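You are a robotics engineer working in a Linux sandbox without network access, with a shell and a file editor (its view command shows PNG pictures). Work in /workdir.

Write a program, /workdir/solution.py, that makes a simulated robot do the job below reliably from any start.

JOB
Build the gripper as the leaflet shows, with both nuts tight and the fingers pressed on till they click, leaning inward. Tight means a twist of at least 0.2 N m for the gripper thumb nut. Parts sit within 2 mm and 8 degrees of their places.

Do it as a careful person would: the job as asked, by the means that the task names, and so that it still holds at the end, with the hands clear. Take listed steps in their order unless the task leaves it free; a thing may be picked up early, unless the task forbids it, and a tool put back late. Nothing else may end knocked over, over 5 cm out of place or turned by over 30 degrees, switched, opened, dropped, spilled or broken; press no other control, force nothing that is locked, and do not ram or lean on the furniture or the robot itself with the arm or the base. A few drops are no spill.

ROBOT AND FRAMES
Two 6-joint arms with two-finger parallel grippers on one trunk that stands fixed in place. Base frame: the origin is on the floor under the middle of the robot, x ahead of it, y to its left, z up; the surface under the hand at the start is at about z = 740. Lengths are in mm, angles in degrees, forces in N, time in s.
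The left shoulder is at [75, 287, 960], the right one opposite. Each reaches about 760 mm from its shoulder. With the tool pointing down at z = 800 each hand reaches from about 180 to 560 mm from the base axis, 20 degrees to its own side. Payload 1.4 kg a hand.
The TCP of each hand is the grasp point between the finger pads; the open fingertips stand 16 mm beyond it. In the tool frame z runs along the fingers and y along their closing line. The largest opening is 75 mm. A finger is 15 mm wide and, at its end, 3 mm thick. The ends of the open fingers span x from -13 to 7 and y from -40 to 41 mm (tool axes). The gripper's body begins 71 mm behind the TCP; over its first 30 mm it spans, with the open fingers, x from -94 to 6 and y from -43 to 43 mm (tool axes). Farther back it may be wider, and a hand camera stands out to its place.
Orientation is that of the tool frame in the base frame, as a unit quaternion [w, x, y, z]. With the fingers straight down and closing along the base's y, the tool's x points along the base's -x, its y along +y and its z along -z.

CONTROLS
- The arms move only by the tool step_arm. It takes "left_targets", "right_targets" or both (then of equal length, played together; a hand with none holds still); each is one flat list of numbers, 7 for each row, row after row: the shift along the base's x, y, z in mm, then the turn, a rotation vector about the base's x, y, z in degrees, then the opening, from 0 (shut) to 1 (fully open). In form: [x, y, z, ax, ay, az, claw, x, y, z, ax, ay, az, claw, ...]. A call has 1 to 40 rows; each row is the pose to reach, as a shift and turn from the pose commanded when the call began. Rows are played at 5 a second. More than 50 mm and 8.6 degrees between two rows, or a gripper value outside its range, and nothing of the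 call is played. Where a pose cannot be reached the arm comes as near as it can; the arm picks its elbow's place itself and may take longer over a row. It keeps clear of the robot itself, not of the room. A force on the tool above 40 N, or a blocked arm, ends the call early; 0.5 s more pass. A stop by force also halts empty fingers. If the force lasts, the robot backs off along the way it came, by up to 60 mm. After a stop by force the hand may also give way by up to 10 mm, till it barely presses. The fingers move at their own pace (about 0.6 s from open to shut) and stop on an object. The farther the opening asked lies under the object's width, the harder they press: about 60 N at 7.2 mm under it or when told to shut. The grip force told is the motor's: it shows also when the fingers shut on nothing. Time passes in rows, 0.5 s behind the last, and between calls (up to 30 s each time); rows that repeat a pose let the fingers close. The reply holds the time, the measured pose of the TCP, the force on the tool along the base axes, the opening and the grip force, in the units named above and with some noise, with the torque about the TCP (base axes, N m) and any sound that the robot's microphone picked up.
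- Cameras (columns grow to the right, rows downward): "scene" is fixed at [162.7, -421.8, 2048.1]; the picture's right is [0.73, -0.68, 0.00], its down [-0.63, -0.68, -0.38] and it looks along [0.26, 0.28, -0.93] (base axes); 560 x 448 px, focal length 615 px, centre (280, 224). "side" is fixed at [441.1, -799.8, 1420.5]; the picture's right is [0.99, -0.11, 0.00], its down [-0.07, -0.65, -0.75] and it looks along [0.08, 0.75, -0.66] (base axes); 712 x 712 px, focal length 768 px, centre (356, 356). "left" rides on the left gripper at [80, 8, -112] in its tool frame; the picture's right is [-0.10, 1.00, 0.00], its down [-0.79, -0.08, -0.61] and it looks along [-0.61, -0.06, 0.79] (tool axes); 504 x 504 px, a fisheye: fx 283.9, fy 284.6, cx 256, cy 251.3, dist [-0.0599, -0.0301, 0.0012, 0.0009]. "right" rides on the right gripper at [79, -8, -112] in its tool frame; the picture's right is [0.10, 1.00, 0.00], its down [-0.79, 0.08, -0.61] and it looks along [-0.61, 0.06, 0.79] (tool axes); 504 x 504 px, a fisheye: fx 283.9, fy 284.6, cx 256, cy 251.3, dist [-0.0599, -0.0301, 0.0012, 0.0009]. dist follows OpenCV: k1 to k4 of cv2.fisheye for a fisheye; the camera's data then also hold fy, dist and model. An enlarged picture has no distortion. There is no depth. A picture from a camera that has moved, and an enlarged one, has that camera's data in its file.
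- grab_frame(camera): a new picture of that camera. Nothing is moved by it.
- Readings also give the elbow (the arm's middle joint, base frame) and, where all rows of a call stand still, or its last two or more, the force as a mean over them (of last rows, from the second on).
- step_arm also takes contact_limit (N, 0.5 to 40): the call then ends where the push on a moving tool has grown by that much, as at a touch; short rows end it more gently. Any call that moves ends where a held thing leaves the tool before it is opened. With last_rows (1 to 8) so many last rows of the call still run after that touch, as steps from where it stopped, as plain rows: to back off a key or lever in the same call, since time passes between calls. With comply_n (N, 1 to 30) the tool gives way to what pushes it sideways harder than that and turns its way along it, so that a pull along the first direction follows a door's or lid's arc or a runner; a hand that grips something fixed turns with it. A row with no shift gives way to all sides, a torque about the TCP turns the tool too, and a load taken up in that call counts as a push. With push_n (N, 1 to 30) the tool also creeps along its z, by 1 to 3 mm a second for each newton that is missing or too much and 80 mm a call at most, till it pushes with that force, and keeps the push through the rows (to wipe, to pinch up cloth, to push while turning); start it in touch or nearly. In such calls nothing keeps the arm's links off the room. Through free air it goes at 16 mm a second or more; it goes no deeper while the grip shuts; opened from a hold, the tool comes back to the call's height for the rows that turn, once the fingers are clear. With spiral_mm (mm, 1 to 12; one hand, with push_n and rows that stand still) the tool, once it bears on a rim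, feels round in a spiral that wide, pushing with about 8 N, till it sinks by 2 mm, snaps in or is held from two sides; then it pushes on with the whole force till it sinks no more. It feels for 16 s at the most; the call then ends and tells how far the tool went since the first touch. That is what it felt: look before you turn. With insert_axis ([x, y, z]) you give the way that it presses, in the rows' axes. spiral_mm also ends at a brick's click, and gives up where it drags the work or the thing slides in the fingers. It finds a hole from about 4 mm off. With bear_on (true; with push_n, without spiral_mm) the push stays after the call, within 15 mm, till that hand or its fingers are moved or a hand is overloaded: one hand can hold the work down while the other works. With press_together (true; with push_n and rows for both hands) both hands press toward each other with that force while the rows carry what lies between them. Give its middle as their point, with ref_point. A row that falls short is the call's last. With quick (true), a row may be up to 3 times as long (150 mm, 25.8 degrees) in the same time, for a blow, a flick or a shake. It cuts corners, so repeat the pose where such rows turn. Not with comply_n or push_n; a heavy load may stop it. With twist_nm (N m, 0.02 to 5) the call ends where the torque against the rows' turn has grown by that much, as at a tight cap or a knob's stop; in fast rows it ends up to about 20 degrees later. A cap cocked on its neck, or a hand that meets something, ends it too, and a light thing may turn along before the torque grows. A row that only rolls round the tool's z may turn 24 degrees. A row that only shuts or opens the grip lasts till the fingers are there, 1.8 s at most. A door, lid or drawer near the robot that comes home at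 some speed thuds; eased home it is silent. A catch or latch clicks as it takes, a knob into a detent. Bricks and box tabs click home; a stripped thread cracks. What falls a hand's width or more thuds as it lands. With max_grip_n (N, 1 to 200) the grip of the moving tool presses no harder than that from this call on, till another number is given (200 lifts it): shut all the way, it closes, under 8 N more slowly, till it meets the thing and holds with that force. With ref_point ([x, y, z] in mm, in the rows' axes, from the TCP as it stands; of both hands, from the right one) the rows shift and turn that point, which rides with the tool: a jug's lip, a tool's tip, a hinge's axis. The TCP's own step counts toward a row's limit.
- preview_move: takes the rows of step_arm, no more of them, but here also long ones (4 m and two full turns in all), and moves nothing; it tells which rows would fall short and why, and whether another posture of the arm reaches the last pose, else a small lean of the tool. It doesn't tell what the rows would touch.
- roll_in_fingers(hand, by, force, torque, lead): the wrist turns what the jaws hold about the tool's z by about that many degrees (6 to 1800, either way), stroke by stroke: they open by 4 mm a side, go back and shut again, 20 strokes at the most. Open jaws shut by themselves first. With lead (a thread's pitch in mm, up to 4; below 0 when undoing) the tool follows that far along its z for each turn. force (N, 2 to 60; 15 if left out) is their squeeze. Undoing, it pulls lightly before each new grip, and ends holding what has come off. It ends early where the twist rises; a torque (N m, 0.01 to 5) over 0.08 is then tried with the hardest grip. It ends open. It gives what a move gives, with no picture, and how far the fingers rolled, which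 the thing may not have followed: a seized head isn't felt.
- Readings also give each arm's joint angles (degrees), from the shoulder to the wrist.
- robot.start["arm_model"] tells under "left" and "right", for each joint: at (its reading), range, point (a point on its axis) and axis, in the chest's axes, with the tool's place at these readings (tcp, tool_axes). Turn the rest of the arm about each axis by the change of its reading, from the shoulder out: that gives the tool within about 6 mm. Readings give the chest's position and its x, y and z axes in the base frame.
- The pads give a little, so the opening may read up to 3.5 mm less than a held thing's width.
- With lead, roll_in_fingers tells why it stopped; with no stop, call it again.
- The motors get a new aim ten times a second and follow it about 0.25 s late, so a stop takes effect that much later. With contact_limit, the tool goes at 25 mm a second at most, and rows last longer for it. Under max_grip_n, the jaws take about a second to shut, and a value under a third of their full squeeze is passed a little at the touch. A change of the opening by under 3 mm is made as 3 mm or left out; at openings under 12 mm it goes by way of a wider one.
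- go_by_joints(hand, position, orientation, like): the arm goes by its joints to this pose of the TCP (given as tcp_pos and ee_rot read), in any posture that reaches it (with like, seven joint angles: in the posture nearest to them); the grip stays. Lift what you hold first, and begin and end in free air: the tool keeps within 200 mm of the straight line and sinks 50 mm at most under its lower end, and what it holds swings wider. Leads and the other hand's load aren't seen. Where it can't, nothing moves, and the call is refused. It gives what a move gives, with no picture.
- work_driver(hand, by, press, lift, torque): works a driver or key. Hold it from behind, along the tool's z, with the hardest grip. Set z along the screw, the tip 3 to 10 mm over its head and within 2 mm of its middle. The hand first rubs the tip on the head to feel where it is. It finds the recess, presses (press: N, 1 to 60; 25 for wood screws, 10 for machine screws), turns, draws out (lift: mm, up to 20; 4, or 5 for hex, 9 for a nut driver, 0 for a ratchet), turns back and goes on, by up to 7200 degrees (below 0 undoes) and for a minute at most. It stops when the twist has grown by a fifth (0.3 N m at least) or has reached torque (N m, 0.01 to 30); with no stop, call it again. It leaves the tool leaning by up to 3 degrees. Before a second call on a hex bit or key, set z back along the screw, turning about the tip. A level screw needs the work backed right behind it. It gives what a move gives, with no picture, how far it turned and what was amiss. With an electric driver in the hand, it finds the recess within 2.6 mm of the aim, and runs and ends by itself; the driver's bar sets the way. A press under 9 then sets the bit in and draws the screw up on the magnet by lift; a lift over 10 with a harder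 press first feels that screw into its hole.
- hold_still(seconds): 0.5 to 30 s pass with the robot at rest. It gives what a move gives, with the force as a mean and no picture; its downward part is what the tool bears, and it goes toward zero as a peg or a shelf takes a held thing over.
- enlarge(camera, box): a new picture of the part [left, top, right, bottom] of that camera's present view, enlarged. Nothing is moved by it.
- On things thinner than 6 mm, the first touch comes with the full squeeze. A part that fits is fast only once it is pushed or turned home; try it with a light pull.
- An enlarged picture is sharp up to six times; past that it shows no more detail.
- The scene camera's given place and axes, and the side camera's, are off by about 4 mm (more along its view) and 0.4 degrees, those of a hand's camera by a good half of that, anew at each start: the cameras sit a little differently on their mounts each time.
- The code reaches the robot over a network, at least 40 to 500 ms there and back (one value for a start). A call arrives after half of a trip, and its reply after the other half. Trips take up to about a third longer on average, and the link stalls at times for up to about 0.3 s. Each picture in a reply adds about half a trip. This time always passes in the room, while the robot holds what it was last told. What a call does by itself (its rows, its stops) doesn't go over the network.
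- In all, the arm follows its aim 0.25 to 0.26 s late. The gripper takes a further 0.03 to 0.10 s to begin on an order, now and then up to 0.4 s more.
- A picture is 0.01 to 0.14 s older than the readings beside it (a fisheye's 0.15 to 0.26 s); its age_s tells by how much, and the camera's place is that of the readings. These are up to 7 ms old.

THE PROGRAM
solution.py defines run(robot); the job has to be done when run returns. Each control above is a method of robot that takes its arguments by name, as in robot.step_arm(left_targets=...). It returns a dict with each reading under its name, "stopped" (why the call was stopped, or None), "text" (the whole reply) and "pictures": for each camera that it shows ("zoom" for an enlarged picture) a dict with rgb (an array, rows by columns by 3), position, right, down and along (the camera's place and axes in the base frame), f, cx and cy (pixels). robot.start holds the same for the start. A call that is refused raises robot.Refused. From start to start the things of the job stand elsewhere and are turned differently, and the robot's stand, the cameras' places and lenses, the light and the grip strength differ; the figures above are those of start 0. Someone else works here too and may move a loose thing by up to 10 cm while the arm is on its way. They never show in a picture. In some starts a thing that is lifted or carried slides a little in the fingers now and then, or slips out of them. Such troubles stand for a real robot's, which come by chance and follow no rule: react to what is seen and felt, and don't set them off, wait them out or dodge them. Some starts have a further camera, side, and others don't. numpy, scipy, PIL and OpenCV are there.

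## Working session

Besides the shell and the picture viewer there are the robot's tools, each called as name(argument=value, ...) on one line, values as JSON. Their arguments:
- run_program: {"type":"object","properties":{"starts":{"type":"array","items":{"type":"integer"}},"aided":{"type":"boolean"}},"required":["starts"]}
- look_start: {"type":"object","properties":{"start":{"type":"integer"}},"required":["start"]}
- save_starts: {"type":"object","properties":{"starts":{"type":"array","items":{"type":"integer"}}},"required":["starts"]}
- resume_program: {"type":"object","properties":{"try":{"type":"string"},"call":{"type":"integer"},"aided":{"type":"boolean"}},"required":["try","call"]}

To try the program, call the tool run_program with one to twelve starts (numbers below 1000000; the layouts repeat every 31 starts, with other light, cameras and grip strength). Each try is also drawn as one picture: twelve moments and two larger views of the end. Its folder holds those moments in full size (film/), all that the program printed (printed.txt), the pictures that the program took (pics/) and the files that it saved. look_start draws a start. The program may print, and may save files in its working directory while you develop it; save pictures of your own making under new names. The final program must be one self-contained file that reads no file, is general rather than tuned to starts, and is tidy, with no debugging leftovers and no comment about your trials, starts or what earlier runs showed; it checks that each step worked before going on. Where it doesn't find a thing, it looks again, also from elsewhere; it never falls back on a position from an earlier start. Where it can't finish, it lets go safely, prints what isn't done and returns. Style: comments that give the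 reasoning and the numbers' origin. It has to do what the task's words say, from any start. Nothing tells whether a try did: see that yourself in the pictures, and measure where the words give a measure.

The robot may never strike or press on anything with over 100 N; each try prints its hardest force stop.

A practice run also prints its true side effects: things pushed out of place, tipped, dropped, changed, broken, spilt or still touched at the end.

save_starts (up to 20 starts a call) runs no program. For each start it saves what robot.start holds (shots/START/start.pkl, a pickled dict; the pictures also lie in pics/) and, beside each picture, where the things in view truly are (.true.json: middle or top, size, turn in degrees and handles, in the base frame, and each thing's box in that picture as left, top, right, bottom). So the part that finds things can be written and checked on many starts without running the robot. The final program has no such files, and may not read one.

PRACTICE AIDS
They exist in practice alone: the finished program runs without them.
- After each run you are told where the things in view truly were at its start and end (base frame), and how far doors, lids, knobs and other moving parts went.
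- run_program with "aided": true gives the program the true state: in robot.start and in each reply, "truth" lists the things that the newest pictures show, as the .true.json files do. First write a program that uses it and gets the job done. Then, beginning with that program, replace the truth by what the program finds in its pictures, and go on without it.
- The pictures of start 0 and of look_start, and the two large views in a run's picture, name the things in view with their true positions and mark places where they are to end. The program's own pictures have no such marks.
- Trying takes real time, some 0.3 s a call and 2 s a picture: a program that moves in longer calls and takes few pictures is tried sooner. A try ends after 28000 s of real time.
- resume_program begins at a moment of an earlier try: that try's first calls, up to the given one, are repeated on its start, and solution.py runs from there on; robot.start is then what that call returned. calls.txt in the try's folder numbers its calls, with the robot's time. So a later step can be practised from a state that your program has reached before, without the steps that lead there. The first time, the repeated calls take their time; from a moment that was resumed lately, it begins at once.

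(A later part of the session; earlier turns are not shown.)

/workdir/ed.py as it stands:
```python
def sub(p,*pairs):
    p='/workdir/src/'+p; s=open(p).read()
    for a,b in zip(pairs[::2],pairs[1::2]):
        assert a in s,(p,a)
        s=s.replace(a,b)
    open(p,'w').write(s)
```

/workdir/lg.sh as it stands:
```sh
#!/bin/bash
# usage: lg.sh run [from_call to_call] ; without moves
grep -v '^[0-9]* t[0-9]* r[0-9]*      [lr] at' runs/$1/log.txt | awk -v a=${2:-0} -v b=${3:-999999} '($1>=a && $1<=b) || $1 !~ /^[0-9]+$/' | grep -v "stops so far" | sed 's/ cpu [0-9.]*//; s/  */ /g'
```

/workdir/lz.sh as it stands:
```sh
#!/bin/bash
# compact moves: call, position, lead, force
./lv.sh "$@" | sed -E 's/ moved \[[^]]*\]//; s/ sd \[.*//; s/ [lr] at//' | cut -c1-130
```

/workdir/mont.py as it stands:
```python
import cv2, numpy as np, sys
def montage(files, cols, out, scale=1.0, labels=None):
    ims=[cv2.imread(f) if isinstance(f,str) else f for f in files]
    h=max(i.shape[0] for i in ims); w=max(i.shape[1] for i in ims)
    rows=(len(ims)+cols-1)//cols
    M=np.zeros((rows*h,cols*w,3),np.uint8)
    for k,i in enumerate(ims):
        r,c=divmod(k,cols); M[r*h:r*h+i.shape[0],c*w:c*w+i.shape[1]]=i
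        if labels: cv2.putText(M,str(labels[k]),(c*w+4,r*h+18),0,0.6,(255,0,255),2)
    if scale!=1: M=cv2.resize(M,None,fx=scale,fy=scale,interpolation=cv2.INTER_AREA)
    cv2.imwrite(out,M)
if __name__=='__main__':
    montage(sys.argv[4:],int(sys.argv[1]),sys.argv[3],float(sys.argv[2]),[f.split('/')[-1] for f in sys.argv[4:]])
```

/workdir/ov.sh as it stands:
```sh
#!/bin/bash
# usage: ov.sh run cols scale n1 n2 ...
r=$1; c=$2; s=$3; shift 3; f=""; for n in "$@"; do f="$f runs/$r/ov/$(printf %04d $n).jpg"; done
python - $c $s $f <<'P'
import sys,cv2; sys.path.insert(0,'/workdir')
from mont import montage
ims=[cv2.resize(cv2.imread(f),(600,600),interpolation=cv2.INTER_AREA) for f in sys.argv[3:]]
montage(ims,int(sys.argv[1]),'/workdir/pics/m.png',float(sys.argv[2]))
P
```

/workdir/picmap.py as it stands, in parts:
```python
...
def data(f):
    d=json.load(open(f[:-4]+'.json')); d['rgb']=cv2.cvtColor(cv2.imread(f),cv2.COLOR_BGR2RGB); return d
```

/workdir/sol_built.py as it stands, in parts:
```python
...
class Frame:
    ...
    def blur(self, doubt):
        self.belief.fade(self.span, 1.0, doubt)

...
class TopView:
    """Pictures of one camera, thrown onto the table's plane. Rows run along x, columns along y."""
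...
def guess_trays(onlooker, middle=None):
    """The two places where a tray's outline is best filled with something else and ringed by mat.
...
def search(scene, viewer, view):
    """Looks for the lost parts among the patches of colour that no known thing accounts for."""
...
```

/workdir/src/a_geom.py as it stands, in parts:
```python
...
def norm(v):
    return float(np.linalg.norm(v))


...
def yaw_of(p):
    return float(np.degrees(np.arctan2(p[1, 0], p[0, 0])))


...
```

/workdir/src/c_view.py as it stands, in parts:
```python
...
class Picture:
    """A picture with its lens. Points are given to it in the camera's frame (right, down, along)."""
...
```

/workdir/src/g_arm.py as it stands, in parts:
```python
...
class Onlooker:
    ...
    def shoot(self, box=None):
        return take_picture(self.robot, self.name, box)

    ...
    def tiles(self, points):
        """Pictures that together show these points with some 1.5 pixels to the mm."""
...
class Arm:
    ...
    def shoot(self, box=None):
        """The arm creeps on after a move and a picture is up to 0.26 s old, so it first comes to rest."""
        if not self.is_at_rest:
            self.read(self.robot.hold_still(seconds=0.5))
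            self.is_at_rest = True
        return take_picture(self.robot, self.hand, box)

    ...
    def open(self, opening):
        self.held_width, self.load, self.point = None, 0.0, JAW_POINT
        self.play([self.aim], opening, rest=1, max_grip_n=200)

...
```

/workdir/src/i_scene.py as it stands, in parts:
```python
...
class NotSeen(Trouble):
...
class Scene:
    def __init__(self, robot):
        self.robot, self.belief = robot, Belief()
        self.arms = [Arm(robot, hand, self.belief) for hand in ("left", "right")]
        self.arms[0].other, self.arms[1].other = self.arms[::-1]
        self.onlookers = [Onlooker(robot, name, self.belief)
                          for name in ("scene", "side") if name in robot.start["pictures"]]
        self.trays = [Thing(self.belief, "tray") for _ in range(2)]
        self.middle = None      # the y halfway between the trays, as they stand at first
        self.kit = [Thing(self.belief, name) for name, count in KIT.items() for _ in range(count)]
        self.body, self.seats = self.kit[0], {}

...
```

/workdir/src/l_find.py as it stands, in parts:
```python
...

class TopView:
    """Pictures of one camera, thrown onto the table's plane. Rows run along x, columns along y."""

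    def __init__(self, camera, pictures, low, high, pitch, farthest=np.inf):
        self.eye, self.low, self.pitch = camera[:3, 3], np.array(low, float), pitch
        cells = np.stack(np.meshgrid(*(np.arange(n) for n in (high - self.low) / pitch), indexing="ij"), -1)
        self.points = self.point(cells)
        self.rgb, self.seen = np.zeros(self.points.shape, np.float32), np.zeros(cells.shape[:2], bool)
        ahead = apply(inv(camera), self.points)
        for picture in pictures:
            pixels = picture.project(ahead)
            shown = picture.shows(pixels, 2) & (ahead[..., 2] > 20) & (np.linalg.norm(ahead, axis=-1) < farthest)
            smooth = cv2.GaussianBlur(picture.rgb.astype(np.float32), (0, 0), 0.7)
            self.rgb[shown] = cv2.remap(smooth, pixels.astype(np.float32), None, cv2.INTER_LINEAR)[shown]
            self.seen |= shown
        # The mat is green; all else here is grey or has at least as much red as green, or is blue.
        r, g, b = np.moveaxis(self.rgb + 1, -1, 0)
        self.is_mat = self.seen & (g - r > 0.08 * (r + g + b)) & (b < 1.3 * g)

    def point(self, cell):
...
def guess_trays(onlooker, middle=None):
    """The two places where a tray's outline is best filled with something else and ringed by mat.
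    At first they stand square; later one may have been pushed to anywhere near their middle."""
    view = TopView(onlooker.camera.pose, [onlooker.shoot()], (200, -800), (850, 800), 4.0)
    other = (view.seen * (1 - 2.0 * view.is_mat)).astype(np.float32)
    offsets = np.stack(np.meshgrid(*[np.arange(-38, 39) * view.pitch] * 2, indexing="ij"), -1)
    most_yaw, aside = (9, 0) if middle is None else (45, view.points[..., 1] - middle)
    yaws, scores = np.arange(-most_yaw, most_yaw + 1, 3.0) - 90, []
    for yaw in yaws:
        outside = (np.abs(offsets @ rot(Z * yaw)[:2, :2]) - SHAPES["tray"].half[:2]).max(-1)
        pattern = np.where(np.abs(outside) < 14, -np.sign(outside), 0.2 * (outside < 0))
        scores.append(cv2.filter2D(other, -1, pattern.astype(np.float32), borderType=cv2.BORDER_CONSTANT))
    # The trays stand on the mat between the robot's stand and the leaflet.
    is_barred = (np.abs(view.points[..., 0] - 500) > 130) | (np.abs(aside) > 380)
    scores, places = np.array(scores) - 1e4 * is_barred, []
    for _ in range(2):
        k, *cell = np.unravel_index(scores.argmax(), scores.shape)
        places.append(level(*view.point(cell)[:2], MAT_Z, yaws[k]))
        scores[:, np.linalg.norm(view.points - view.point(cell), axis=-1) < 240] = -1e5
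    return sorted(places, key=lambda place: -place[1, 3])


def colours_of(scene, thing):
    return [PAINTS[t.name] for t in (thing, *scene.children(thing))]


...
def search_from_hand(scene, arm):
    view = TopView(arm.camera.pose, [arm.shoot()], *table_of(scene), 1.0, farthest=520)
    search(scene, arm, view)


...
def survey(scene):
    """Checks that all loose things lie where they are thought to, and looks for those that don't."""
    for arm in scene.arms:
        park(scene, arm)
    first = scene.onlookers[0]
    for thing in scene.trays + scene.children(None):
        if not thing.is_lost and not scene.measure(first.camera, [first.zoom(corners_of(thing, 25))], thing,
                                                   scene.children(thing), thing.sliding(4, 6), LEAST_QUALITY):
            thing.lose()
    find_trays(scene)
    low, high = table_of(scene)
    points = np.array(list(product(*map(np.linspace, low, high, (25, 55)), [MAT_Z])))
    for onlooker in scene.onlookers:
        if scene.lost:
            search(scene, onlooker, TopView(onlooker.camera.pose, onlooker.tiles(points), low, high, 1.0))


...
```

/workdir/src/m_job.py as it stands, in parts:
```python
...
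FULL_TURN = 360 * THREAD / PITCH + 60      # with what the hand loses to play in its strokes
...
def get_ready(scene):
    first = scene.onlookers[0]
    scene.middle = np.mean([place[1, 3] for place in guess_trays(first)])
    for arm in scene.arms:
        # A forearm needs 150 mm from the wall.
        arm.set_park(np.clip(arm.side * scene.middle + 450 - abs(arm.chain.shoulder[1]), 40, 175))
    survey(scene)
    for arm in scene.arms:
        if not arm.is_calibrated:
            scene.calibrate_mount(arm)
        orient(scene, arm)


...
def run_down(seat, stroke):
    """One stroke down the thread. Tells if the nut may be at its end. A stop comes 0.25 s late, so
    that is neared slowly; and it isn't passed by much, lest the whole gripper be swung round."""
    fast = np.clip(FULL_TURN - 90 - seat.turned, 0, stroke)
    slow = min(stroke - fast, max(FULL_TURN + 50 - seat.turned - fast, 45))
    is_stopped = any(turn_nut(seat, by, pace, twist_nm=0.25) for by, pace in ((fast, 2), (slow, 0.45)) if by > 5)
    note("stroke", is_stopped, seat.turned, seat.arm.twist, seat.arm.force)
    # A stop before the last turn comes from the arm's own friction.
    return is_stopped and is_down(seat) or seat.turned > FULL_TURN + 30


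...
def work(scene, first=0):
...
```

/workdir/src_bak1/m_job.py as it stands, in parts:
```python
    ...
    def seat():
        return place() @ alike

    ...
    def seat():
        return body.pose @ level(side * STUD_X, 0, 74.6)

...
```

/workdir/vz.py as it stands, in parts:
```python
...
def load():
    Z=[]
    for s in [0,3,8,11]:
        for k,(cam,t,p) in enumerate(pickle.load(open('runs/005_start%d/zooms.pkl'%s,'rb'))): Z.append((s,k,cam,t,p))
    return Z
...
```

```bash
cd /workdir; cat picmap.py | head -30; cat > gt1.py <<'EOF'
from dev import *
import picmap
class O: pass
for f in ('001_scene','013_scene','026_scene','028_scene','031_side','000_side'):
    pic=Picture(picmap.data('/workdir/runs/040_start2046/pics/'+f))
    o=O(); o.camera=O(); o.camera.pose=pic.told; o.shoot=lambda: pic
    g=guess_trays(o); print(f,[(p[:2,3],yaw_of(p)) for p in g],np.mean([p[1,3] for p in g]))
EOF
python gt1.py; ls shots | wc -l; ls shots | tr '\n' ' '
```

```text
import glob,os,json,cv2,numpy as np
def files(run):
    calls=[int(l.split()[0]) for l in open('/workdir/runs/%s/calls.txt'%run) if l.split()[-1] in('enlarge','grab_frame')]
    fs=sorted((f for f in glob.glob('/workdir/runs/%s/pics/*.png'%run) if not os.path.basename(f).startswith('000_')),key=lambda f:int(os.path.basename(f).split('_')[0]))
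    if len(calls)!=len(fs): print('picmap',len(calls),len(fs))
    return dict(zip(calls,fs))
def data(f):
    d=json.load(open(f[:-4]+'.json')); d['rgb']=cv2.cvtColor(cv2.imread(f),cv2.COLOR_BGR2RGB); return d
31
0 1 10 11 12 13 14 15 16 17 18 19 2 20 21 22 23 24 25 26 27 28 29 3 30 4 5 6 7 8 9 Traceback (most recent call last):
  File "/workdir/gt1.py", line 5, in <module>
    pic=Picture(picmap.data('/workdir/runs/040_start2046/pics/'+f))
                ~~~~~~~~~~~^^^^^^^^^^^^^^^^^^^^^^^^^^^^^^^^^^^^^^^
  File "/workdir/picmap.py", line 8, in data
    d=json.load(open(f[:-4]+'.json')); d['rgb']=cv2.cvtColor(cv2.imread(f),cv2.COLOR_BGR2RGB); return d
                ~~~~^^^^^^^^^^^^^^^^
FileNotFoundError: [Errno 2] No such file or directory: '/workdir/runs/040_start2046/pics/001_s.json'
```

View /workdir/runs/040_start2046/pics/001_scene.png

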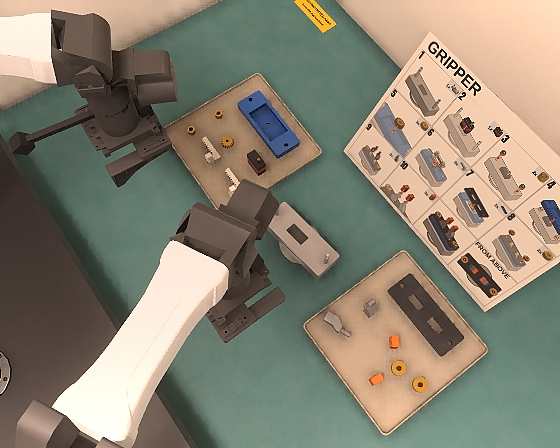

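```bash
cd /workdir; sed -i "s#pics/'+f))#pics/'+f+'.png'))#" gt1.py; python gt1.py
```

```text
001_scene [(array([556., 452.]), -90.0), (array([568., 184.]), -90.0)] 318.0
013_scene [(array([440., 552.]), -90.0), (array([568., 180.]), -90.0)] 366.0
026_scene [(array([568., 184.]), -90.0), (array([ 560., -216.]), -90.0)] -16.0
028_scene [(array([380., 588.]), -90.0), (array([568., 184.]), -90.0)] 386.0
031_side [(array([552., 168.]), -90.0), (array([ 548., -344.]), -90.0)] -88.0
000_side [(array([552., 164.]), -90.0), (array([ 548., -344.]), -90.0)] -90.0
```

```bash
cd /workdir; cat > gt2.py <<'EOF'
from dev import *
import picmap
ims=[]
for f in ('001_scene','028_scene','031_side'):
    pic=Picture(picmap.data('/workdir/runs/040_start2046/pics/'+f+'.png'))
    v=TopView(pic.told,[pic],(200,-800),(850,800),4.0)
    r,g,b=np.moveaxis(v.rgb+1,-1,0)
    ims.append(np.hstack([v.rgb[...,::-1],np.dstack([255*v.is_mat]*3),np.dstack([np.clip(128+1000*(g-r)/(r+g+b),0,255)]*3)]))
    h=np.histogram(((g-r)/(r+g+b))[v.seen],np.arange(-0.14,0.25,0.02))[0]; print(h)
cv2.imwrite('pics/m.png',np.vstack(ims).astype(np.uint8))
EOF
python gt2.py
```

```text
[  106   148  4102 11468  3302  1813  1408   382   384  1877 18052  1768    24     6     1     0     0     0     0]
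[   95    89  2878  5941  5771   606   453   243   233  2377 23773  2363    30     7     1     0     0     0     0]
[   36    54   110   119   500  6647 16807   550   404   184   334  1971 25851   725    13    20     0     0     0]
```

View /workdir/pics/m.png

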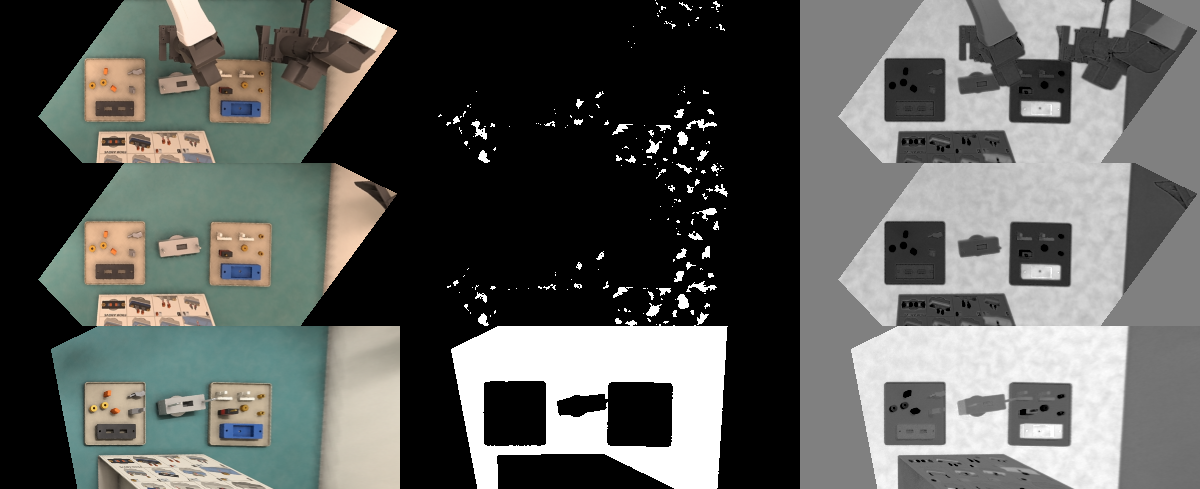

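save_starts(starts=[5000,5001,5002,5003,5004,5005,5006,5007,5008,5009,5010,5011,5012,5013,5014,5015,5016,5017,5018,5019])

```text
shots/5000: start.pkl, pics/000_scene.true.json, pics/000_right.true.json, pics/000_left.true.json, pics/000_side.true.json
shots/5001: start.pkl, pics/000_scene.true.json, pics/000_right.true.json, pics/000_left.true.json, pics/000_side.true.json
shots/5002: start.pkl, pics/000_scene.true.json, pics/000_right.true.json, pics/000_left.true.json, pics/000_side.true.json
shots/5003: start.pkl, pics/000_scene.true.json, pics/000_right.true.json, pics/000_left.true.json, pics/000_side.true.json
shots/5004: start.pkl, pics/000_scene.true.json, pics/000_right.true.json, pics/000_left.true.json, pics/000_side.true.json
shots/5005: start.pkl, pics/000_scene.true.json, pics/000_right.true.json, pics/000_left.true.json, pics/000_side.true.json
shots/5006: start.pkl, pics/000_scene.true.json, pics/000_right.true.json, pics/000_left.true.json, pics/000_side.true.json
shots/5007: start.pkl, pics/000_scene.true.json, pics/000_right.true.json, pics/000_left.true.json, pics/000_side.true.json
shots/5008: start.pkl, pics/000_scene.true.json, pics/000_right.true.json, pics/000_left.true.json, pics/000_side.true.json
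shots/5009: start.pkl, pics/000_scene.true.json, pics/000_right.true.json, pics/000_left.true.json, pics/000_side.true.json
shots/5010: start.pkl, pics/000_scene.true.json, pics/000_right.true.json, pics/000_left.true.json, pics/000_side.true.json
shots/5011: start.pkl, pics/000_scene.true.json, pics/000_right.true.json, pics/000_left.true.json, pics/000_side.true.json
shots/5012: start.pkl, pics/000_scene.true.json, pics/000_right.true.json, pics/000_left.true.json, pics/000_side.true.json
shots/5013: start.pkl, pics/000_scene.true.json, pics/000_right.true.json, pics/000_left.true.json, pics/000_side.true.json
shots/5014: start.pkl, pics/000_scene.true.json, pics/000_right.true.json, pics/000_left.true.json, pics/000_side.true.json
shots/5015: start.pkl, pics/000_scene.true.json, pics/000_right.true.json, pics/000_left.true.json, pics/000_side.true.json
shots/5016: start.pkl, pics/000_scene.true.json, pics/000_right.true.json, pics/000_left.true.json, pics/000_side.true.json
shots/5017: start.pkl, pics/000_scene.true.json, pics/000_right.true.json, pics/000_left.true.json, pics/000_side.true.json
shots/5018: start.pkl, pics/000_scene.true.json, pics/000_right.true.json, pics/000_left.true.json, pics/000_side.true.json
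shots/5019: start.pkl, pics/000_scene.true.json, pics/000_right.true.json, pics/000_left.true.json, pics/000_side.true.json
```

```bash
cd /workdir; df -h . | tail -1; du -sh shots/5000; ls shots/5000 shots/5000/pics
```

```text
/dev/vda        252G   15G   67G  19% /
5.4M	shots/5000
shots/5000:
pics
start.pkl

shots/5000/pics:
000_left.json
000_left.png
000_left.true.json
000_right.json
000_right.png
000_right.true.json
000_scene.json
000_scene.png
000_scene.true.json
000_side.json
000_side.png
000_side.true.json
```

```bash
cd /workdir; cat > cast1.py <<'EOF'
from dev import *
import picmap, glob, re
D={}
for d in sorted(glob.glob('/workdir/shots/*'))+sorted(glob.glob('/workdir/runs/*')):
    s=int(re.search(r'(\d+)$',d)[1])
    if s not in D and os.path.exists(d+'/pics/000_scene.png') and (('shots' in d) or os.path.exists(d+'/calls.txt')): D[s]=d
rows=[]
for s,d in D.items():
    for cam in ('scene','side','left','right'):
        f=d+'/pics/000_%s.png'%cam
        if not os.path.exists(f): continue
        pic=Picture(picmap.data(f))
        v=TopView(pic.told,[pic],(200,-600),(690,450),4.0,farthest=np.inf if cam in('scene','side') else 520)
        r,g,b=np.moveaxis(v.rgb+1,-1,0); green=((g-r)/(r+g+b))[v.seen]; bg=(b/g)[v.seen]; br=(r+g+b)[v.seen]/3
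        t=cv2.threshold(np.uint8(np.clip(128+500*green,0,255)),0,1,cv2.THRESH_OTSU)[0]; t=(t-128)/500
        m=green>t
        rows.append((s,cam,np.median(green[m]),np.percentile(green[m],[2,98]),np.median(green[~m]),np.percentile(green[~m],90),np.median(bg[m]),np.percentile(bg[m],95),np.median(br[m]),m.mean(),pic.told[:3,3]))
pickle.dump((D,rows),open('cast1.pkl','wb'))
print(len(D),len(rows))
for key,name in ((2,'mat green'),(4,'rest green'),(6,'b/g'),(8,'bright'),(9,'share')):
    rs=sorted(rows,key=lambda r:r[key]); print(name,[(r[0],r[1],round(float(r[key]),3)) for r in rs[:5]+rs[-5:]])
print('diff',np.percentile([r[2]-r[4] for r in rows],[0,5,50,95,100]))
print('spread',np.percentile([r[2]-r[3][0] for r in rows],[0,50,100]),np.percentile([r[3][1]-r[2] for r in rows],[0,50,100]))
P=np.array([r[10] for r in rows if r[1]=='scene']); print(P.min(0),P.max(0)); print(sorted(map(tuple,np.round(P/50)*50))[::4])
print('side share',np.mean([any(r[0]==s and r[1]=='side' for r in rows) for s in D]))
EOF
python cast1.py
```

```text
94 376
mat green [(5006, 'scene', 0.051), (2046, 'scene', 0.069), (1008, 'right', 0.073), (1004, 'scene', 0.082), (1009, 'side', 0.083), (5015, 'left', 0.132), (996, 'right', 0.132), (5001, 'left', 0.134), (2, 'scene', 0.135), (1073, 'scene', 0.136)]
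rest green [(5006, 'scene', -0.098), (2046, 'scene', -0.071), (1008, 'right', -0.071), (1009, 'side', -0.067), (5003, 'side', -0.059), (1073, 'scene', 0.008), (1020, 'left', 0.008), (5015, 'right', 0.008), (20, 'left', 0.009), (5015, 'left', 0.014)]
b/g [(1002, 'side', 0.841), (5006, 'scene', 0.861), (1002, 'left', 0.866), (1004, 'scene', 0.867), (995, 'scene', 0.867), (20, 'left', 1.026), (20, 'scene', 1.03), (1080, 'left', 1.033), (996, 'right', 1.05), (5001, 'left', 1.051)]
bright [(2, 'scene', 76.543), (5017, 'left', 79.0), (34, 'scene', 90.284), (995, 'left', 90.843), (5017, 'side', 91.281), (7, 'left', 154.43), (5012, 'left', 157.871), (1008, 'scene', 164.257), (4, 'left', 165.512), (1063, 'scene', 168.767)]
share [(1013, 'side', 0.405), (5017, 'side', 0.409), (267, 'side', 0.458), (1, 'scene', 0.489), (2, 'side', 0.493), (1019, 'left', 0.938), (1005, 'left', 0.938), (5007, 'left', 0.943), (1009, 'left', 0.952), (16, 'left', 0.968)]
diff [0.11 0.12 0.14 0.14 0.15]
spread [0.01 0.02 0.06] [0.01 0.01 0.02]
[ -25.2 -421.8 1485.9] [ 755.9  341.7 2207.4]
[(np.float64(-50.0), np.float64(50.0), np.float64(2150.0)), (np.float64(50.0), np.float64(250.0), np.float64(2150.0)), (np.float64(100.0), np.float64(-100.0), np.float64(1800.0)), (np.float64(150.0), np.float64(-400.0), np.float64(2050.0)), (np.float64(150.0), np.float64(-200.0), np.float64(1750.0)), (np.float64(150.0), np.float64(50.0), np.float64(2200.0)), (np.float64(200.0), np.float64(-100.0), np.float64(1850.0)), (np.float64(200.0), np.float64(150.0), np.float64(1850.0)), (np.float64(250.0), np.float64(-300.0), np.float64(1750.0)), (np.float64(250.0), np.float64(-200.0), np.float64(1750.0)), (np.float64(250.0), np.float64(-100.0), np.float64(1750.0)), (np.float64(250.0), np.float64(-50.0), np.float64(1800.0)), (np.float64(250.0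), np.float64(0.0), np.float64(1900.0)), (np.float64(250.0), np.float64(50.0), np.float64(1900.0)), (np.float64(250.0), np.float64(100.0), np.float64(1850.0)), (np.float64(300.0), np.float64(-350.0), np.float64(1750.0)), (np.float64(300.0), np.float64(-250.0), np.float64(1750.0)), (np.float64(300.0), np.float64(-200.0), np.float64(1750.0)), (np.float64(300.0), np.float64(-150.0), np.float64(1800.0)), (np.float64(300.0), np.float64(100.0), np.float64(1750.0)), (np.float64(400.0), np.float64(50.0), np.float64(1900.0)), (np.float64(450.0), np.float64(100.0), np.float64(1800.0)), (np.float64(550.0), np.float64(200.0), np.float64(1750.0)), (np.float64(650.0), np.float64(250.0), np.float64(2050.0))]
side share 1.0
```

```bash
cd /workdir; cat > /tmp/e1.py <<'EOF'
from ed import sub
sub('l_find.py', '''class TopView:
    """Pictures of one camera, thrown onto the table's plane. Rows run along x, columns along y."""

    def __init__(self, camera, pictures, low, high, pitch, farthest=np.inf):
        self.eye,''', '''def greenness(rgb):
    """Whatever a camera's cast, the mat gets 0.11 to 0.15 more than all else."""
    r, g, b = np.moveaxis(rgb + 1.0, -1, 0)
    return np.where(b < 1.3 * g, (g - r) / (r + g + b + 10), -1)


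class TopView:
    """Pictures of one camera, thrown onto the table's plane. Rows run along x, columns along y."""

    def __init__(self, viewer, pictures, low, high, pitch, farthest=np.inf):
        camera = viewer.camera.pose
        self.eye,''', '''        # The mat is green; all else here is grey or has at least as much red as green, or is blue.
        r, g, b = np.moveaxis(self.rgb + 1, -1, 0)
        self.is_mat = self.seen & (g - r > 0.08 * (r + g + b)) & (b < 1.3 * g)
''', '''        # The mat fills well over a tenth of each camera's first picture, which tells its colour.
        mat = np.percentile(greenness(cv2.blur(viewer.lens.rgb, (5, 5))), 90)
        self.is_mat = self.seen & (greenness(self.rgb) > mat - 0.05)
''', 'TopView(onlooker.camera.pose, [onlooker.shoot()]', 'TopView(onlooker, [onlooker.shoot()]',
'TopView(arm.camera.pose, [arm.shoot()]', 'TopView(arm, [arm.shoot()]',
'TopView(onlooker.camera.pose, onlooker.tiles(points)', 'TopView(onlooker, onlooker.tiles(points)',
'''def colours_of(scene, thing):''', '''def find_middle(scene):
    """The y halfway between the trays. A hand may hide one, so they have to be found 490 mm apart."""
    for onlooker in scene.onlookers:
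        left, right = (place[:2, 3] for place in guess_trays(onlooker))
        if norm(left - right - [0, 490]) < 60:
            return (left[1] + right[1]) / 2
    raise NotSeen("the two trays aren't seen")


def colours_of(scene, thing):''')
sub('m_job.py', '''    first = scene.onlookers[0]
    scene.middle = np.mean([place[1, 3] for place in guess_trays(first)])
''', '''    scene.middle = find_middle(scene)
''')
sub('i_scene.py', '''        self.middle = None      # the y halfway between the trays, as they stand at first
''', '''        # The y halfway between the trays, as they stand at first. Till it is seen, the wall is
        # taken to be near.
        self.middle = -100.0
''')
EOF
PYTHONPATH=/workdir python /tmp/e1.py; cat > gt3.py <<'EOF'
from dev import *
import picmap, json
D,_=pickle.load(open('cast1.pkl','rb'))
class O: pass
sh=[];bad=0
for s,d in D.items():
    out=[]
    for cam in ('scene','side','left','right'):
        pic=Picture(picmap.data(d+'/pics/000_%s.png'%cam))
        o=O(); o.camera=O(); o.camera.pose=pic.told; o.shoot=lambda: pic; o.lens=pic
        G=greenness(cv2.blur(pic.rgb,(5,5))); mat=np.percentile(G,90); sh.append(((G>mat-0.05).mean(),mat-np.median(G[G>mat-0.05]),s,cam))
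        if cam in('scene','side'):
            l,r=(p[:2,3] for p in guess_trays(o)); out.append((round(norm(l-r-[0,490])),(l[1]+r[1])/2))
    if max(o[0] for o in out)>30 or abs(out[0][1]-out[1][1])>15: print(s,out)
print(sorted(sh)[:4]); print(sorted(sh,key=lambda r:-r[1])[:3])
EOF
python gt3.py
```

```text
11 [(4, np.float64(-6.0)), (10, np.float64(10.0))]
15 [(2, np.float64(-14.0)), (6, np.float64(8.0))]
21 [(2, np.float64(-6.0)), (15, np.float64(12.0))]
24 [(4, np.float64(6.0)), (18, np.float64(26.0))]
5002 [(2, np.float64(-8.0)), (38, np.float64(18.0))]
5016 [(4, np.float64(-106.0)), (10, np.float64(-90.0))]
5018 [(8, np.float64(-6.0)), (15, np.float64(12.0))]
[(np.float64(0.1323780293367347), np.float64(-0.0039129741122335), 23, 'scene'), (np.float64(0.15966457833606867), np.float64(-0.0020765633668859557), 5, 'side'), (np.float64(0.17712212788789294), np.float64(-0.000985884635848644), 1013, 'side'), (np.float64(0.18097659702057822), np.float64(-0.0008344444922362276), 1004, 'side')]
[(np.float64(0.5983737244897959), np.float64(0.006514692940090577), 5, 'scene'), (np.float64(0.5291573660714286), np.float64(0.006164200221788832), 4, 'scene'), (np.float64(0.47713647959183675), np.float64(0.006113769271664016), 38, 'scene')]
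```

```bash
cd /workdir; cat > /tmp/e1.py <<'EOF'
from ed import sub
sub('l_find.py', '''        # The mat fills well over a tenth of each camera's first picture, which tells its colour.
        mat = np.percentile(greenness(cv2.blur(viewer.lens.rgb, (5, 5))), 90)
        self.is_mat = self.seen & (greenness(self.rgb) > mat - 0.05)
''', '''        # The mat fills a good share of each camera's first picture, which tells its colour.
        mat = np.percentile(greenness(cv2.blur(viewer.lens.rgb, (5, 5))), 96)
        self.is_mat = self.seen & (greenness(self.rgb) > mat - 0.055)
''')
EOF
PYTHONPATH=/workdir python /tmp/e1.py; python gt3.py | tail -9 | cut -c1-150 | head -7; cat > nuts1.py <<'EOF'
import glob,re
for f in sorted(glob.glob('/workdir/runs/03[579]*/log.txt')):
    ev=[];
    for l in open(f):
        w=l.split()
        if len(w)<4: continue
        if w[3]=='NUT' and w[4]!='END': yaw=float(w[-2]); ev.append(('N',yaw,float(w[6].strip(']'))))
        elif w[3]=='stroke': ev.append(('S',w[4],float(w[5]),float(w[6])))
        elif w[3]=='more': ev.append(('M',float(w[4]),float(w[5])))
        elif w[3]=='NUT':
            y=float(w[-1]); ns=[e for e in ev if e[0]=='N']; y0=ns[min(len(ns)-1,6)][1]
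            d=(y0-y+180)%360-180
            s=' '.join('%s%.0f(%.2f)'%(e[1][0],e[2],e[3]) for e in ev if e[0]=='S' and e[2]>2050)
            m=[e for e in ev if e[0]=='M']
            print(f[14:27],'drag %.0f rel %.0f z %s'%(d,m[-1][1]-d,w[7]),s,'|',len(m),' '.join('%.2f'%e[2] for e in m[-16:]))
            ev=[]
EOF
python nuts1.py
```

```text
11 [(4, np.float64(-6.0)), (10, np.float64(10.0))]
15 [(2, np.float64(-14.0)), (6, np.float64(8.0))]
21 [(2, np.float64(-6.0)), (15, np.float64(12.0))]
24 [(4, np.float64(6.0)), (18, np.float64(26.0))]
5002 [(2, np.float64(-8.0)), (38, np.float64(18.0))]
5016 [(4, np.float64(-106.0)), (10, np.float64(-90.0))]
5018 [(8, np.float64(-6.0)), (15, np.float64(12.0))]
035_start1009 drag 26 rel 2199 z -8.67] T2194(0.00) | 11 0.33 0.28 0.29 0.25 0.22 0.44 0.39 0.43 0.35 0.45 0.29
035_start1009 drag 1 rel 2190 z -6.39] T2181(-0.01) | 5 0.30 0.37 0.42 0.46 0.49
035_start1010 drag 38 rel 2197 z -7.18] F2217(0.18) T2219(-0.10) | 6 0.31 0.47 0.42 0.37 0.31 0.24
035_start1010 drag 8 rel 2193 z -8.03] F2066(0.06) T2190(-0.06) | 5 0.22 0.32 0.44 0.42 0.44
035_start1012 drag 1 rel 2199 z -6.96] T2185(-0.06) | 6 0.14 0.31 0.33 0.37 0.47 0.51
035_start1012 drag 2 rel 2041 z -5.38]  | 5 0.30 0.34 0.35 0.58 0.48
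035_start1013 drag 3 rel 2194 z -7.38] T2188(-0.07) | 4 0.33 0.39 0.41 0.50
035_start1013 drag 5 rel 2185 z -6.60] T2182(-0.09) | 4 0.23 0.46 0.48 0.58
035_start1014 drag 6 rel 2204 z -7.64] T2187(-0.01) | 9 0.16 0.10 0.22 0.30 0.24 0.27 0.43 0.39 0.47
035_start1014 drag 2 rel 2407 z -7.60] F2240(0.10) F2330(0.08) T2394(-0.06) | 38 0.11 0.09 0.05 0.13 0.10 0.12 0.10 0.15 0.12 0.14 0.19 0.29 0.44 0.38 0.45 0.55
035_start1016 drag 1 rel 2197 z -6.95] T2189(-0.04) | 4 0.26 0.48 0.40 0.58
035_start1016 drag 1 rel 2216 z -7.08] T2193(-0.02) | 9 0.26 0.21 0.17 0.18 0.21 0.33 0.49 0.43 0.46
037_start1017 drag 2 rel 2207 z -7.12] T2200(-0.09) | 4 0.44 0.37 0.43 0.63
037_start1017 drag 7 rel 2194 z -8.03] T2181(-0.05) | 8 0.21 0.22 0.34 0.40 0.39 0.19 0.41 0.51
037_start1019 drag 31 rel 2202 z -7.52] F2220(0.55) T2224(-0.10) | 4 0.20 0.31 0.47 0.56
037_start1019 drag 3 rel 2217 z -6.04] F2116(0.10) T2190(-0.04) | 11 0.22 0.26 0.17 0.14 0.16 0.35 0.42 0.42 0.41 0.42 0.57
037_start1020 drag 0 rel 2214 z -7.46] T2205(-0.02) | 4 0.26 0.37 0.39 0.57
037_start1020 drag 1 rel 2194 z -7.62] T2186(-0.04) | 4 0.30 0.45 0.49 0.38
037_start1022 drag 1 rel 2193 z -7.14] T2184(-0.06) | 4 0.29 0.41 0.56 0.40
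037_start1022 drag 19 rel 2188 z -6.10] T2186(-0.04) | 8 0.17 0.18 0.26 0.37 0.34 0.36 0.45 0.50
037_start1041 drag 5 rel 2189 z -7.55] F2126(0.07) T2180(-0.08) | 6 0.26 0.33 0.33 0.42 0.46 0.44
037_start1041 drag 1 rel 2202 z -8.51] T2185(-0.03) | 7 0.12 0.25 0.37 0.36 0.43 0.45 0.42
037_start1045 drag 2 rel 2193 z -7.19] T2183(-0.01) | 5 0.36 0.32 0.44 0.42 0.50
037_start1045 drag 2 rel 2215 z -7.30] T2201(0.02) | 7 0.24 0.12 0.25 0.32 0.40 0.47 0.49
039_start1060 drag 1 rel 2206 z -6.85] T2186(-0.01) | 8 0.24 0.31 0.26 0.30 0.33 0.42 0.48 0.50
039_start1060 drag 1 rel 2200 z -6.80] T2184(-0.02) | 7 0.29 0.22 0.20 0.33 0.44 0.45 0.62
039_start1061 drag 1 rel 2204 z -6.70] T2184(-0.04) | 8 0.39 0.26 0.23 0.25 0.33 0.46 0.42 0.60
039_start1061 drag 6 rel 2199 z -6.94] T2190(-0.04) | 6 0.18 0.26 0.34 0.37 0.57 0.50
039_start1062 drag 3 rel 2205 z -6.99] T2200(-0.04) | 4 0.42 0.44 0.42 0.46
039_start1062 drag 5 rel 2197 z -7.18] F2111(0.07) T2181(-0.10) | 8 0.19 0.28 0.45 0.28 0.36 0.39 0.38 0.52
039_start1063 drag 7 rel 2188 z -6.49] T2183(-0.02) | 5 0.38 0.37 0.45 0.44 0.48
039_start1063 drag 2 rel 2199 z -7.63] T2187(-0.03) | 6 0.18 0.29 0.39 0.39 0.46 0.50
039_start1068 drag 0 rel 2204 z -6.66] T2187(-0.06) | 7 0.22 0.22 0.22 0.27 0.45 0.45 0.48
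039_start1068 drag 25 rel 2217 z -6.84] F2220(0.29) T2222(-0.10) | 8 0.25 0.20 0.24 0.26 0.38 0.38 0.47 0.52
039_start1073 drag 5 rel 2213 z -6.64] T2194(-0.07) | 9 0.36 0.32 0.29 0.23 0.33 0.30 0.35 0.48 0.56
039_start1073 drag -0 rel 2215 z -7.69] T2194(-0.04) | 8 0.31 0.30 0.26 0.15 0.26 0.32 0.50 0.55
```

```bash
cd /workdir; cat > /tmp/e1.py <<'EOF'
from ed import sub
sub('m_job.py', 'max(FULL_TURN + 50 - seat.turned - fast, 45))', 'max(FULL_TURN + 10 - seat.turned - fast, 45))',
 'or seat.turned > FULL_TURN + 30', 'or seat.turned > FULL_TURN - 15')
EOF
PYTHONPATH=/workdir python /tmp/e1.py; ./lz.sh 039_start1060 195 226 | cut -c1-250
```

```text
195 m41 servo +0 q 0.8 n 100 d [-0.0 0.0 0.0 -0.0 0.0 0.2]
195 BUILT servo True [-0.0 -0.0 0.0 -0.0 0.0 0.2] False
195 CHECKPOINT 195 step 2 spacer 1
195 PLAN spacer left cost 1.7 width 16.0 goal 19 tilt 0.0 0.0
195 way 0
196 [479.2 226.9 801.3] aim+ [166.1 220.6 -59.0] lead [-1.6 2.5 -6.6] p 0.0 w 32.2 F [-0.5 -0.7 1.8]
198 m42 spacer +0 q 0.7 n 81 d [-3.4 1.0 -0.9 0.1 0.4 -0.1]
199 [478.4 228.4 793.5] aim+ [-2.8 3.3 -7.9] lead [-1.6 2.9 -5.7] p 0.0 w 32.2 F [2.4 -1.8 0.7]
200 [476.6 230.4 785.6] aim+ [-1.3 1.1 -7.9] lead [-1.1 2.0 -5.8] p 0.0 w 32.2 F [-1.1 -0.9 0.2]
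201 [478.7 229.8 783.1] aim+ [-0.1 -0.1 -5.8] lead [-3.3 2.9 -9.0] p 0.0 w 32.2 F [-0.6 0.9 3.6]
202 [478.5 230.9 781.8] aim+ [-1.3 0.2 -4.2] lead [-4.5 1.8 -12.1] p 0.7 w 32.2 F [-1.0 1.5 3.9]
203 [478.5 231.3 780.5] aim+ [-1.6 -0.8 -3.5] lead [-6.2 0.8 -14.3] p 2.6 w 32.2 F [-4.5 1.0 5.4]
204 [478.3 231.2 780.3] aim+ [-1.2 -0.6 -2.7] lead [-7.1 0.7 -16.8] p 3.4 w 31.9 F [-2.9 1.4 6.6]
205 [478.7 231.6 779.6] aim+ [-0.6 -0.3 -2.6] lead [-8.0 0.8 -18.7] p 5.9 w 31.9 F [-3.7 2.2 6.6]
206 [478.7 231.7 778.7] aim+ [-0.7 -0.4 -2.1] lead [-8.9 0.7 -20.0] p 7.1 w 31.9 F [-8.4 4.0 8.3]
207 [478.8 231.8 778.7] aim+ [-0.8 -0.9 -1.4] lead [-9.8 -0.3 -21.5] p 7.5 w 31.9 F [-3.0 1.9 8.4]
208 [479.0 232.1 777.9] aim+ [-0.7 -0.5 -1.2] lead [-10.8 -1.1 -21.9] p 8.8 w 31.9 F [-4.8 2.2 8.5]
209 [478.8 232.0 778.0] aim+ [-2.5 -0.0 -0.2] lead [-13.2 -1.0 -22.2] p 8.4 w 31.9 F [-2.7 1.5 7.6]
210 [478.8 232.0 777.8] aim+ [-1.0 -0.8 -0.3] lead [-14.2 -1.8 -22.4] p 8.7 w 31.9 F [-4.7 2.9 8.0]
211 [478.9 231.9 777.8] aim+ [-0.8 -0.9 -0.2] lead [-15.1 -2.7 -22.7] p 8.9 w 31.9 F [-2.8 1.6 7.7]
212 [478.6 231.5 777.9] aim+ [-1.4 -1.0 -0.2] lead [-16.3 -3.3 -23.0] p 9.2 w 31.9 F [-3.6 2.0 8.2]
213 [478.5 231.4 777.9] aim+ [-1.8 -0.9 -0.4] lead [-18.0 -4.1 -23.5] p 9.5 w 31.9 F [-0.1 2.4 8.0]
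215 m43 spacer +0 q 0.7 n 81 d [-0.4 -0.9 0.1 0.0 0.1 -0.0]
216 [479.6 231.5 777.4] aim+ [1.1 -1.3 -2.4] lead [-17.1 -5.1 -25.7] p 10.1 w 31.9 F [-4.1 2.6 9.1]
217 [479.6 231.5 777.2] aim+ [-0.9 -0.5 -2.4] lead [-18.0 -5.6 -27.9] p 12.1 w 31.9 F [-2.8 2.6 10.3]
218 [479.8 231.2 777.1] aim+ [-0.9 -0.5 -2.4] lead [-19.1 -5.8 -30.3] p 14.3 w 31.9 F [0.5 1.8 11.3]
219 [479.8 231.1 776.9] aim+ [-1.0 -0.4 -2.4] lead [-20.1 -5.9 -32.4] p 16.6 w 31.9 F [-2.5 3.2 11.3]
220 [480.0 232.2 778.3] aim+ [18.8 8.1 26.5] lead [-2.0 -0.3 -8.0] p 18.4 w 32.2 F [-3.8 1.7 1.9]
220 TROUBLE something is in the left hand's way
220 CHECKPOINT 220 trouble
221 [480.2 232.3 778.5] aim+ [0.0 0.0 0.0] lead [-2.4 -1.5 -8.2] p 0.0 w 44.2 F [-0.5 -0.3 -0.3]
222 [479.1 232.5 778.8] aim+ [2.1 -0.6 13.0] lead [0.9 -1.0 4.4] p 0.0 w 44.2 F [2.2 0.3 -2.0]
223 [479.7 232.2 788.3] aim+ [0.3 -0.0 9.7] lead [0.5 -1.3 4.5] p 0.0 w 44.2 F [6.1 -1.6 -1.7]
224 [477.4 232.8 793.5] aim+ [0.0 0.1 8.2] lead [3.0 -2.1 7.5] p 0.0 w 44.2 F [1.6 -0.4 -1.8]
225 [480.2 230.7 898.9] aim+ [2.1 0.5 107.7] lead [2.3 -0.8 10.0] p 0.0 w 44.2 F [5.0 -1.1 -1.4]
225 way 0
226 [287.4 352.8 989.3] aim+ [-195.0 126.2 76.6] lead [-3.4 -0.7 0.6] p 0.0 w 44.2 F [2.6 -0.4 1.2]
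```

```bash
cd /workdir; ./lg.sh 039_start1060 226 285 | cut -c1-200 | head -50; ./ov.sh 039_start1060 2 1 42 43
```

```text
227 t255 r360 m44 tray +0 q 0.79 n 452 d [0.04 -0.04 -0.03 0.00 0.00 -0.00] sd [0.16 0.17 0.51] sw 0.3%
228 t255 r361 m45 tray +0 q 0.75 n 452 d [-0.02 0.02 0.06 -0.02 0.03 -0.01] sd [0.16 0.14 0.49] sw 0.2%
229 t255 r362 m46 body +1 q 0.77 n 463 d [-1.14 3.58 -0.25 0.04 -0.06 -0.00] sd [0.13 0.19 1.01] sw -0.2%
230 t255 r363 m47 spacer +0 q 0.71 n 83 d [0.06 -0.05 -0.02 0.00 -0.01 -0.00] sd [1.19 1.70 4.76] sw 0.2%
231 t255 r364 m48 spacer +0 q 0.68 n 82 d [0.09 -0.06 -0.04 0.00 -0.01 -0.01] sd [0.72 1.39 3.90] sw 0.4%
232 t255 r365 m49 frame +0 q 0.84 n 395 d [0.07 -0.07 0.02 0.01 -0.01 0.00] sd [0.27 0.23 0.77] sw -0.3%
233 t255 r365 m50 pinion +0 q 0.76 n 235 d [0.02 -0.07 0.00 -0.00 -0.00 0.01] sd [0.89 1.01 3.49] sw -0.1%
234 t255 r366 m51 slider +0 q 0.07 n 480 NONE d [0.00 0.00 0.00 0.00 0.00 0.00] sd [0.48 0.73 2.46] sw -0.2%
235 t255 r367 m52 slider +0 q 0.64 n 600 d [0.06 -0.06 -0.01 0.01 -0.02 -0.02] sd [0.29 0.34 1.61] sw -0.5%
236 t255 r368 m53 cover +0 q 0.66 n 345 d [0.04 -0.00 0.01 0.00 -0.03 0.01] sd [0.27 0.18 0.78] sw -0.2%
237 t255 r369 m54 nut +0 q 0.73 n 98 d [0.01 -0.00 0.02 -0.01 -0.01 -0.00] sd [0.61 0.90 3.20] sw -0.7%
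238 t255 r370 m55 nut +0 q 0.74 n 97 d [0.06 0.01 0.05 -0.01 -0.00 -0.01] sd [0.83 0.90 3.21] sw -0.7%
239 t255 r371 m56 finger +0 q 0.55 n 183 d [0.01 0.02 0.07 -0.03 0.01 -0.05] sd [0.43 0.32 2.19] sw 0.4%
240 t255 r371 m57 finger +0 q 0.66 n 310 d [-0.00 -0.01 0.01 -0.00 0.00 -0.08] sd [0.51 0.34 1.96] sw 1.1%
241 t255 r373 m58 tip +0 q 0.83 n 68 d [0.04 -0.04 -0.10 0.04 0.02 0.02] sd [0.74 0.82 3.26] sw -0.1%
242 t255 r373 m59 tip +0 q 0.84 n 68 d [0.01 0.06 0.03 -0.01 0.02 -0.08] sd [0.85 0.40 3.56] sw -1.1%
251 t255 r379 patch light 636.00 [517.50 226.56 744.00]
252 t255 r382 hyp slider 0.76 0.64 465 [496.64 202.15 743.83] [-0.00 0.01 1.00] -93.77 0.30 0 1.07
252 t255 r382 hyp slider 0.73 0.30 323 [515.45 201.91 754.22] [0.41 0.91 -0.00] -96.47 0.30 0 0.67
252 t255 r382 hyp slider 0.69 0.33 226 [506.72 248.61 754.31] [0.42 0.91 -0.00] 91.52 0.30 0 0.67
252 t255 r382 hyp slider 0.67 0.21 520 [506.49 204.53 765.83] [-0.00 -1.00 0.01] -97.93 0.30 0 0.54
252 t255 r382 hyp slider 0.66 0.18 565 [521.48 239.52 765.93] [-0.00 -1.00 0.00] 85.38 0.30 0 0.51
252 t255 r382 hyp slider 0.65 0.24 399 [534.92 243.13 744.04] [0.00 0.00 1.00] 84.25 0.30 1.98 0.61
252 t255 r382 hyp slider 0.65 0.24 497 [533.88 242.82 753.39] [0.02 -0.38 0.92] 86.36 4 1.04 0.58
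252 t255 r382 hyp slider 0.63 0.16 492 [514.05 201.05 767.52] [-0.00 -0.79 -0.61] -96.04 0.30 0 0.48
252 t255 r382 hyp slider 0.63 0.18 566 [510.47 245.31 767.48] [-0.00 -0.79 -0.61] 85.90 0.30 0 0.49
252 t255 r383 m60 slider +0 q 0.64 n 465 d [-0.08 -0.07 0.02 0.02 -0.03 -0.03] sd [0.40 0.62 1.78] sw -0.1%
252 t255 r383 FOUND slider 1.07 [496.51 202.08 744.00] [-0.00 0.00 1.00] -93.79
252 t255 r386 PLAN spacer left cost 1.76 width 16.00 goal 6 tilt 0.01 0.05
252 t255 r386 way 0
255 t272 r392 m61 spacer +0 q 0.69 n 80 d [-1.40 1.30 -0.23 0.10 -0.06 -0.08] sd [0.31 0.13 0.59] sw 0.2%
261 t277 r395 m62 spacer +0 q 0.69 n 81 d [-0.22 -0.19 0.15 0.03 -0.06 -0.00] sd [0.27 0.12 0.48] sw 0.1%
273 t288 r404 m63 spacer +0 held q 0.70 n 63 d [0.26 0.04 0.25 0.16 -0.89 -0.01] sd [0.47 0.14 0.78] sw 0.1%
273 t288 r404 CHECKPOINT 273 held spacer
273 t288 r404 way 0
276 t295 r411 m64 body +1 q 0.71 n 531 d [1.25 -1.72 0.00 -0.23 -0.11 0.05] sd [0.19 0.18 0.29] sw -0.2%
277 t295 r412 m65 spacer +0 held q 0.70 n 63 d [0.02 -0.00 0.02 -0.02 -0.18 -0.00] sd [0.33 0.08 0.57] sw -0.2%
283 t301 r418 m66 spacer +0 held q 0.72 n 64 d [-0.00 -0.02 0.01 -0.01 -0.07 0.00] sd [0.28 0.07 0.46] sw -0.1%
283 t301 r418 m67 body +1 q 0.71 n 113 d [0.40 -0.93 0.18 -0.16 0.05 0.01] sd [0.14 0.13 0.22] sw -0.2%
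```

```bash
cd /workdir; python - <<'EOF'
import pickle,numpy as np,glob
D,rows=pickle.load(open('cast1.pkl','rb'))
import re
ran={int(re.search(r'(\d+)$',d)[1]) for d in glob.glob('runs/03[5-9]*')+glob.glob('runs/040*')}
R=[r for r in rows if r[1]=='scene']
for r in sorted(R,key=lambda r:r[10][0])[:5]+sorted(R,key=lambda r:r[10][0])[-8:]+sorted(R,key=lambda r:r[10][2])[:4]+sorted(R,key=lambda r:r[10][1])[-4:]: print(r[0],r[0]%31,r[10],'%.3f %.0f'%(r[2],r[8]),'ran' if r[0] in ran else '')
for s in (5006,2046,5017,5015,5001,5003): print(s,s%31,[(r[1],round(float(r[2]),3),round(float(r[8]))) for r in rows if r[0]==s],[r[10] for r in R if r[0]==s])
EOF
```

```text
12 12 [ -25.2   32.  2142.4] 0.115 118 
23 23 [  17.    14.7 1485.9] 0.112 110 
7 7 [  33.8  101.  2176.3] 0.093 142 
5019 28 [  44.7  -33.2 2167. ] 0.105 102 
8 8 [  46.2  233.6 2167.3] 0.108 125 
1013 21 [ 552.1 -101.3 1806.4] 0.108 123 ran
1004 12 [ 552.7   34.7 1785.3] 0.082 121 
26 26 [ 555.4  201.3 1737.6] 0.098 120 
30 30 [ 588.1  177.8 2144.2] 0.097 136 
22 22 [ 593.   -83.6 1785.8] 0.106 129 
68 6 [ 595.7  -84.5 1780.2] 0.111 119 
1017 25 [ 649.1  237.3 2068.4] 0.096 126 ran
14 14 [ 755.9   50.7 1735.6] 0.108 108 
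23 23 [  17.    14.7 1485.9] 0.112 110 
29 29 [ 297.4 -379.8 1722.6] 0.120 121 
5001 10 [ 238.3 -297.  1735.2] 0.122 112 
107 14 [ 277.3 -201.3 1735.2] 0.114 102 
1017 25 [ 649.1  237.3 2068.4] 0.096 126 ran
5004 13 [ 262.7  238.5 1840.7] 0.120 112 
9 9 [ 257.1  270.5 1845.1] 0.109 113 
1073 19 [ 303.3  341.7 1753.3] 0.136 130 ran
5006 15 [('scene', 0.051, 124), ('side', 0.094, 131), ('left', 0.1, 146), ('right', 0.097, 144)] [array([ 166.2, -209.5, 1739. ])]
2046 0 [('scene', 0.069, 109), ('side', 0.108, 118), ('left', 0.099, 123), ('right', 0.118, 123)] [array([ 309.9, -321.6, 1738.7])]
5017 26 [('scene', 0.104, 94), ('side', 0.104, 91), ('left', 0.114, 79), ('right', 0.113, 113)] [array([ 443.4, -213.5, 1786.4])]
5015 24 [('scene', 0.119, 114), ('side', 0.132, 118), ('left', 0.132, 115), ('right', 0.13, 107)] [array([ 268. ,   66.9, 1875.9])]
5001 10 [('scene', 0.122, 112), ('side', 0.12, 110), ('left', 0.134, 118), ('right', 0.111, 145)] [array([ 238.3, -297. , 1735.2])]
5003 12 [('scene', 0.103, 98), ('side', 0.091, 104), ('left', 0.115, 104), ('right', 0.103, 112)] [array([ 220.2,  173.9, 1843.1])]
```

```bash
cd /workdir; cp -r src src_bak11; cat > solution.py <<'EOF'
import sys; sys.path.insert(0,'/workdir')
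from dev import *
@guarded
def run(robot):
    scene=Scene(robot)
    x,y,z=robot.start['pictures']['scene']['position']
    if x<30 or x>700 or y>230:
        del scene.onlookers[1:]; print('no side camera')
    try: work(scene)
    finally:
        import resource; print('rss MB',resource.getrusage(resource.RUSAGE_SELF).ru_maxrss//1000)
EOF
cp solution.py sol_dev_noside.py
```

```text
(no output)
```

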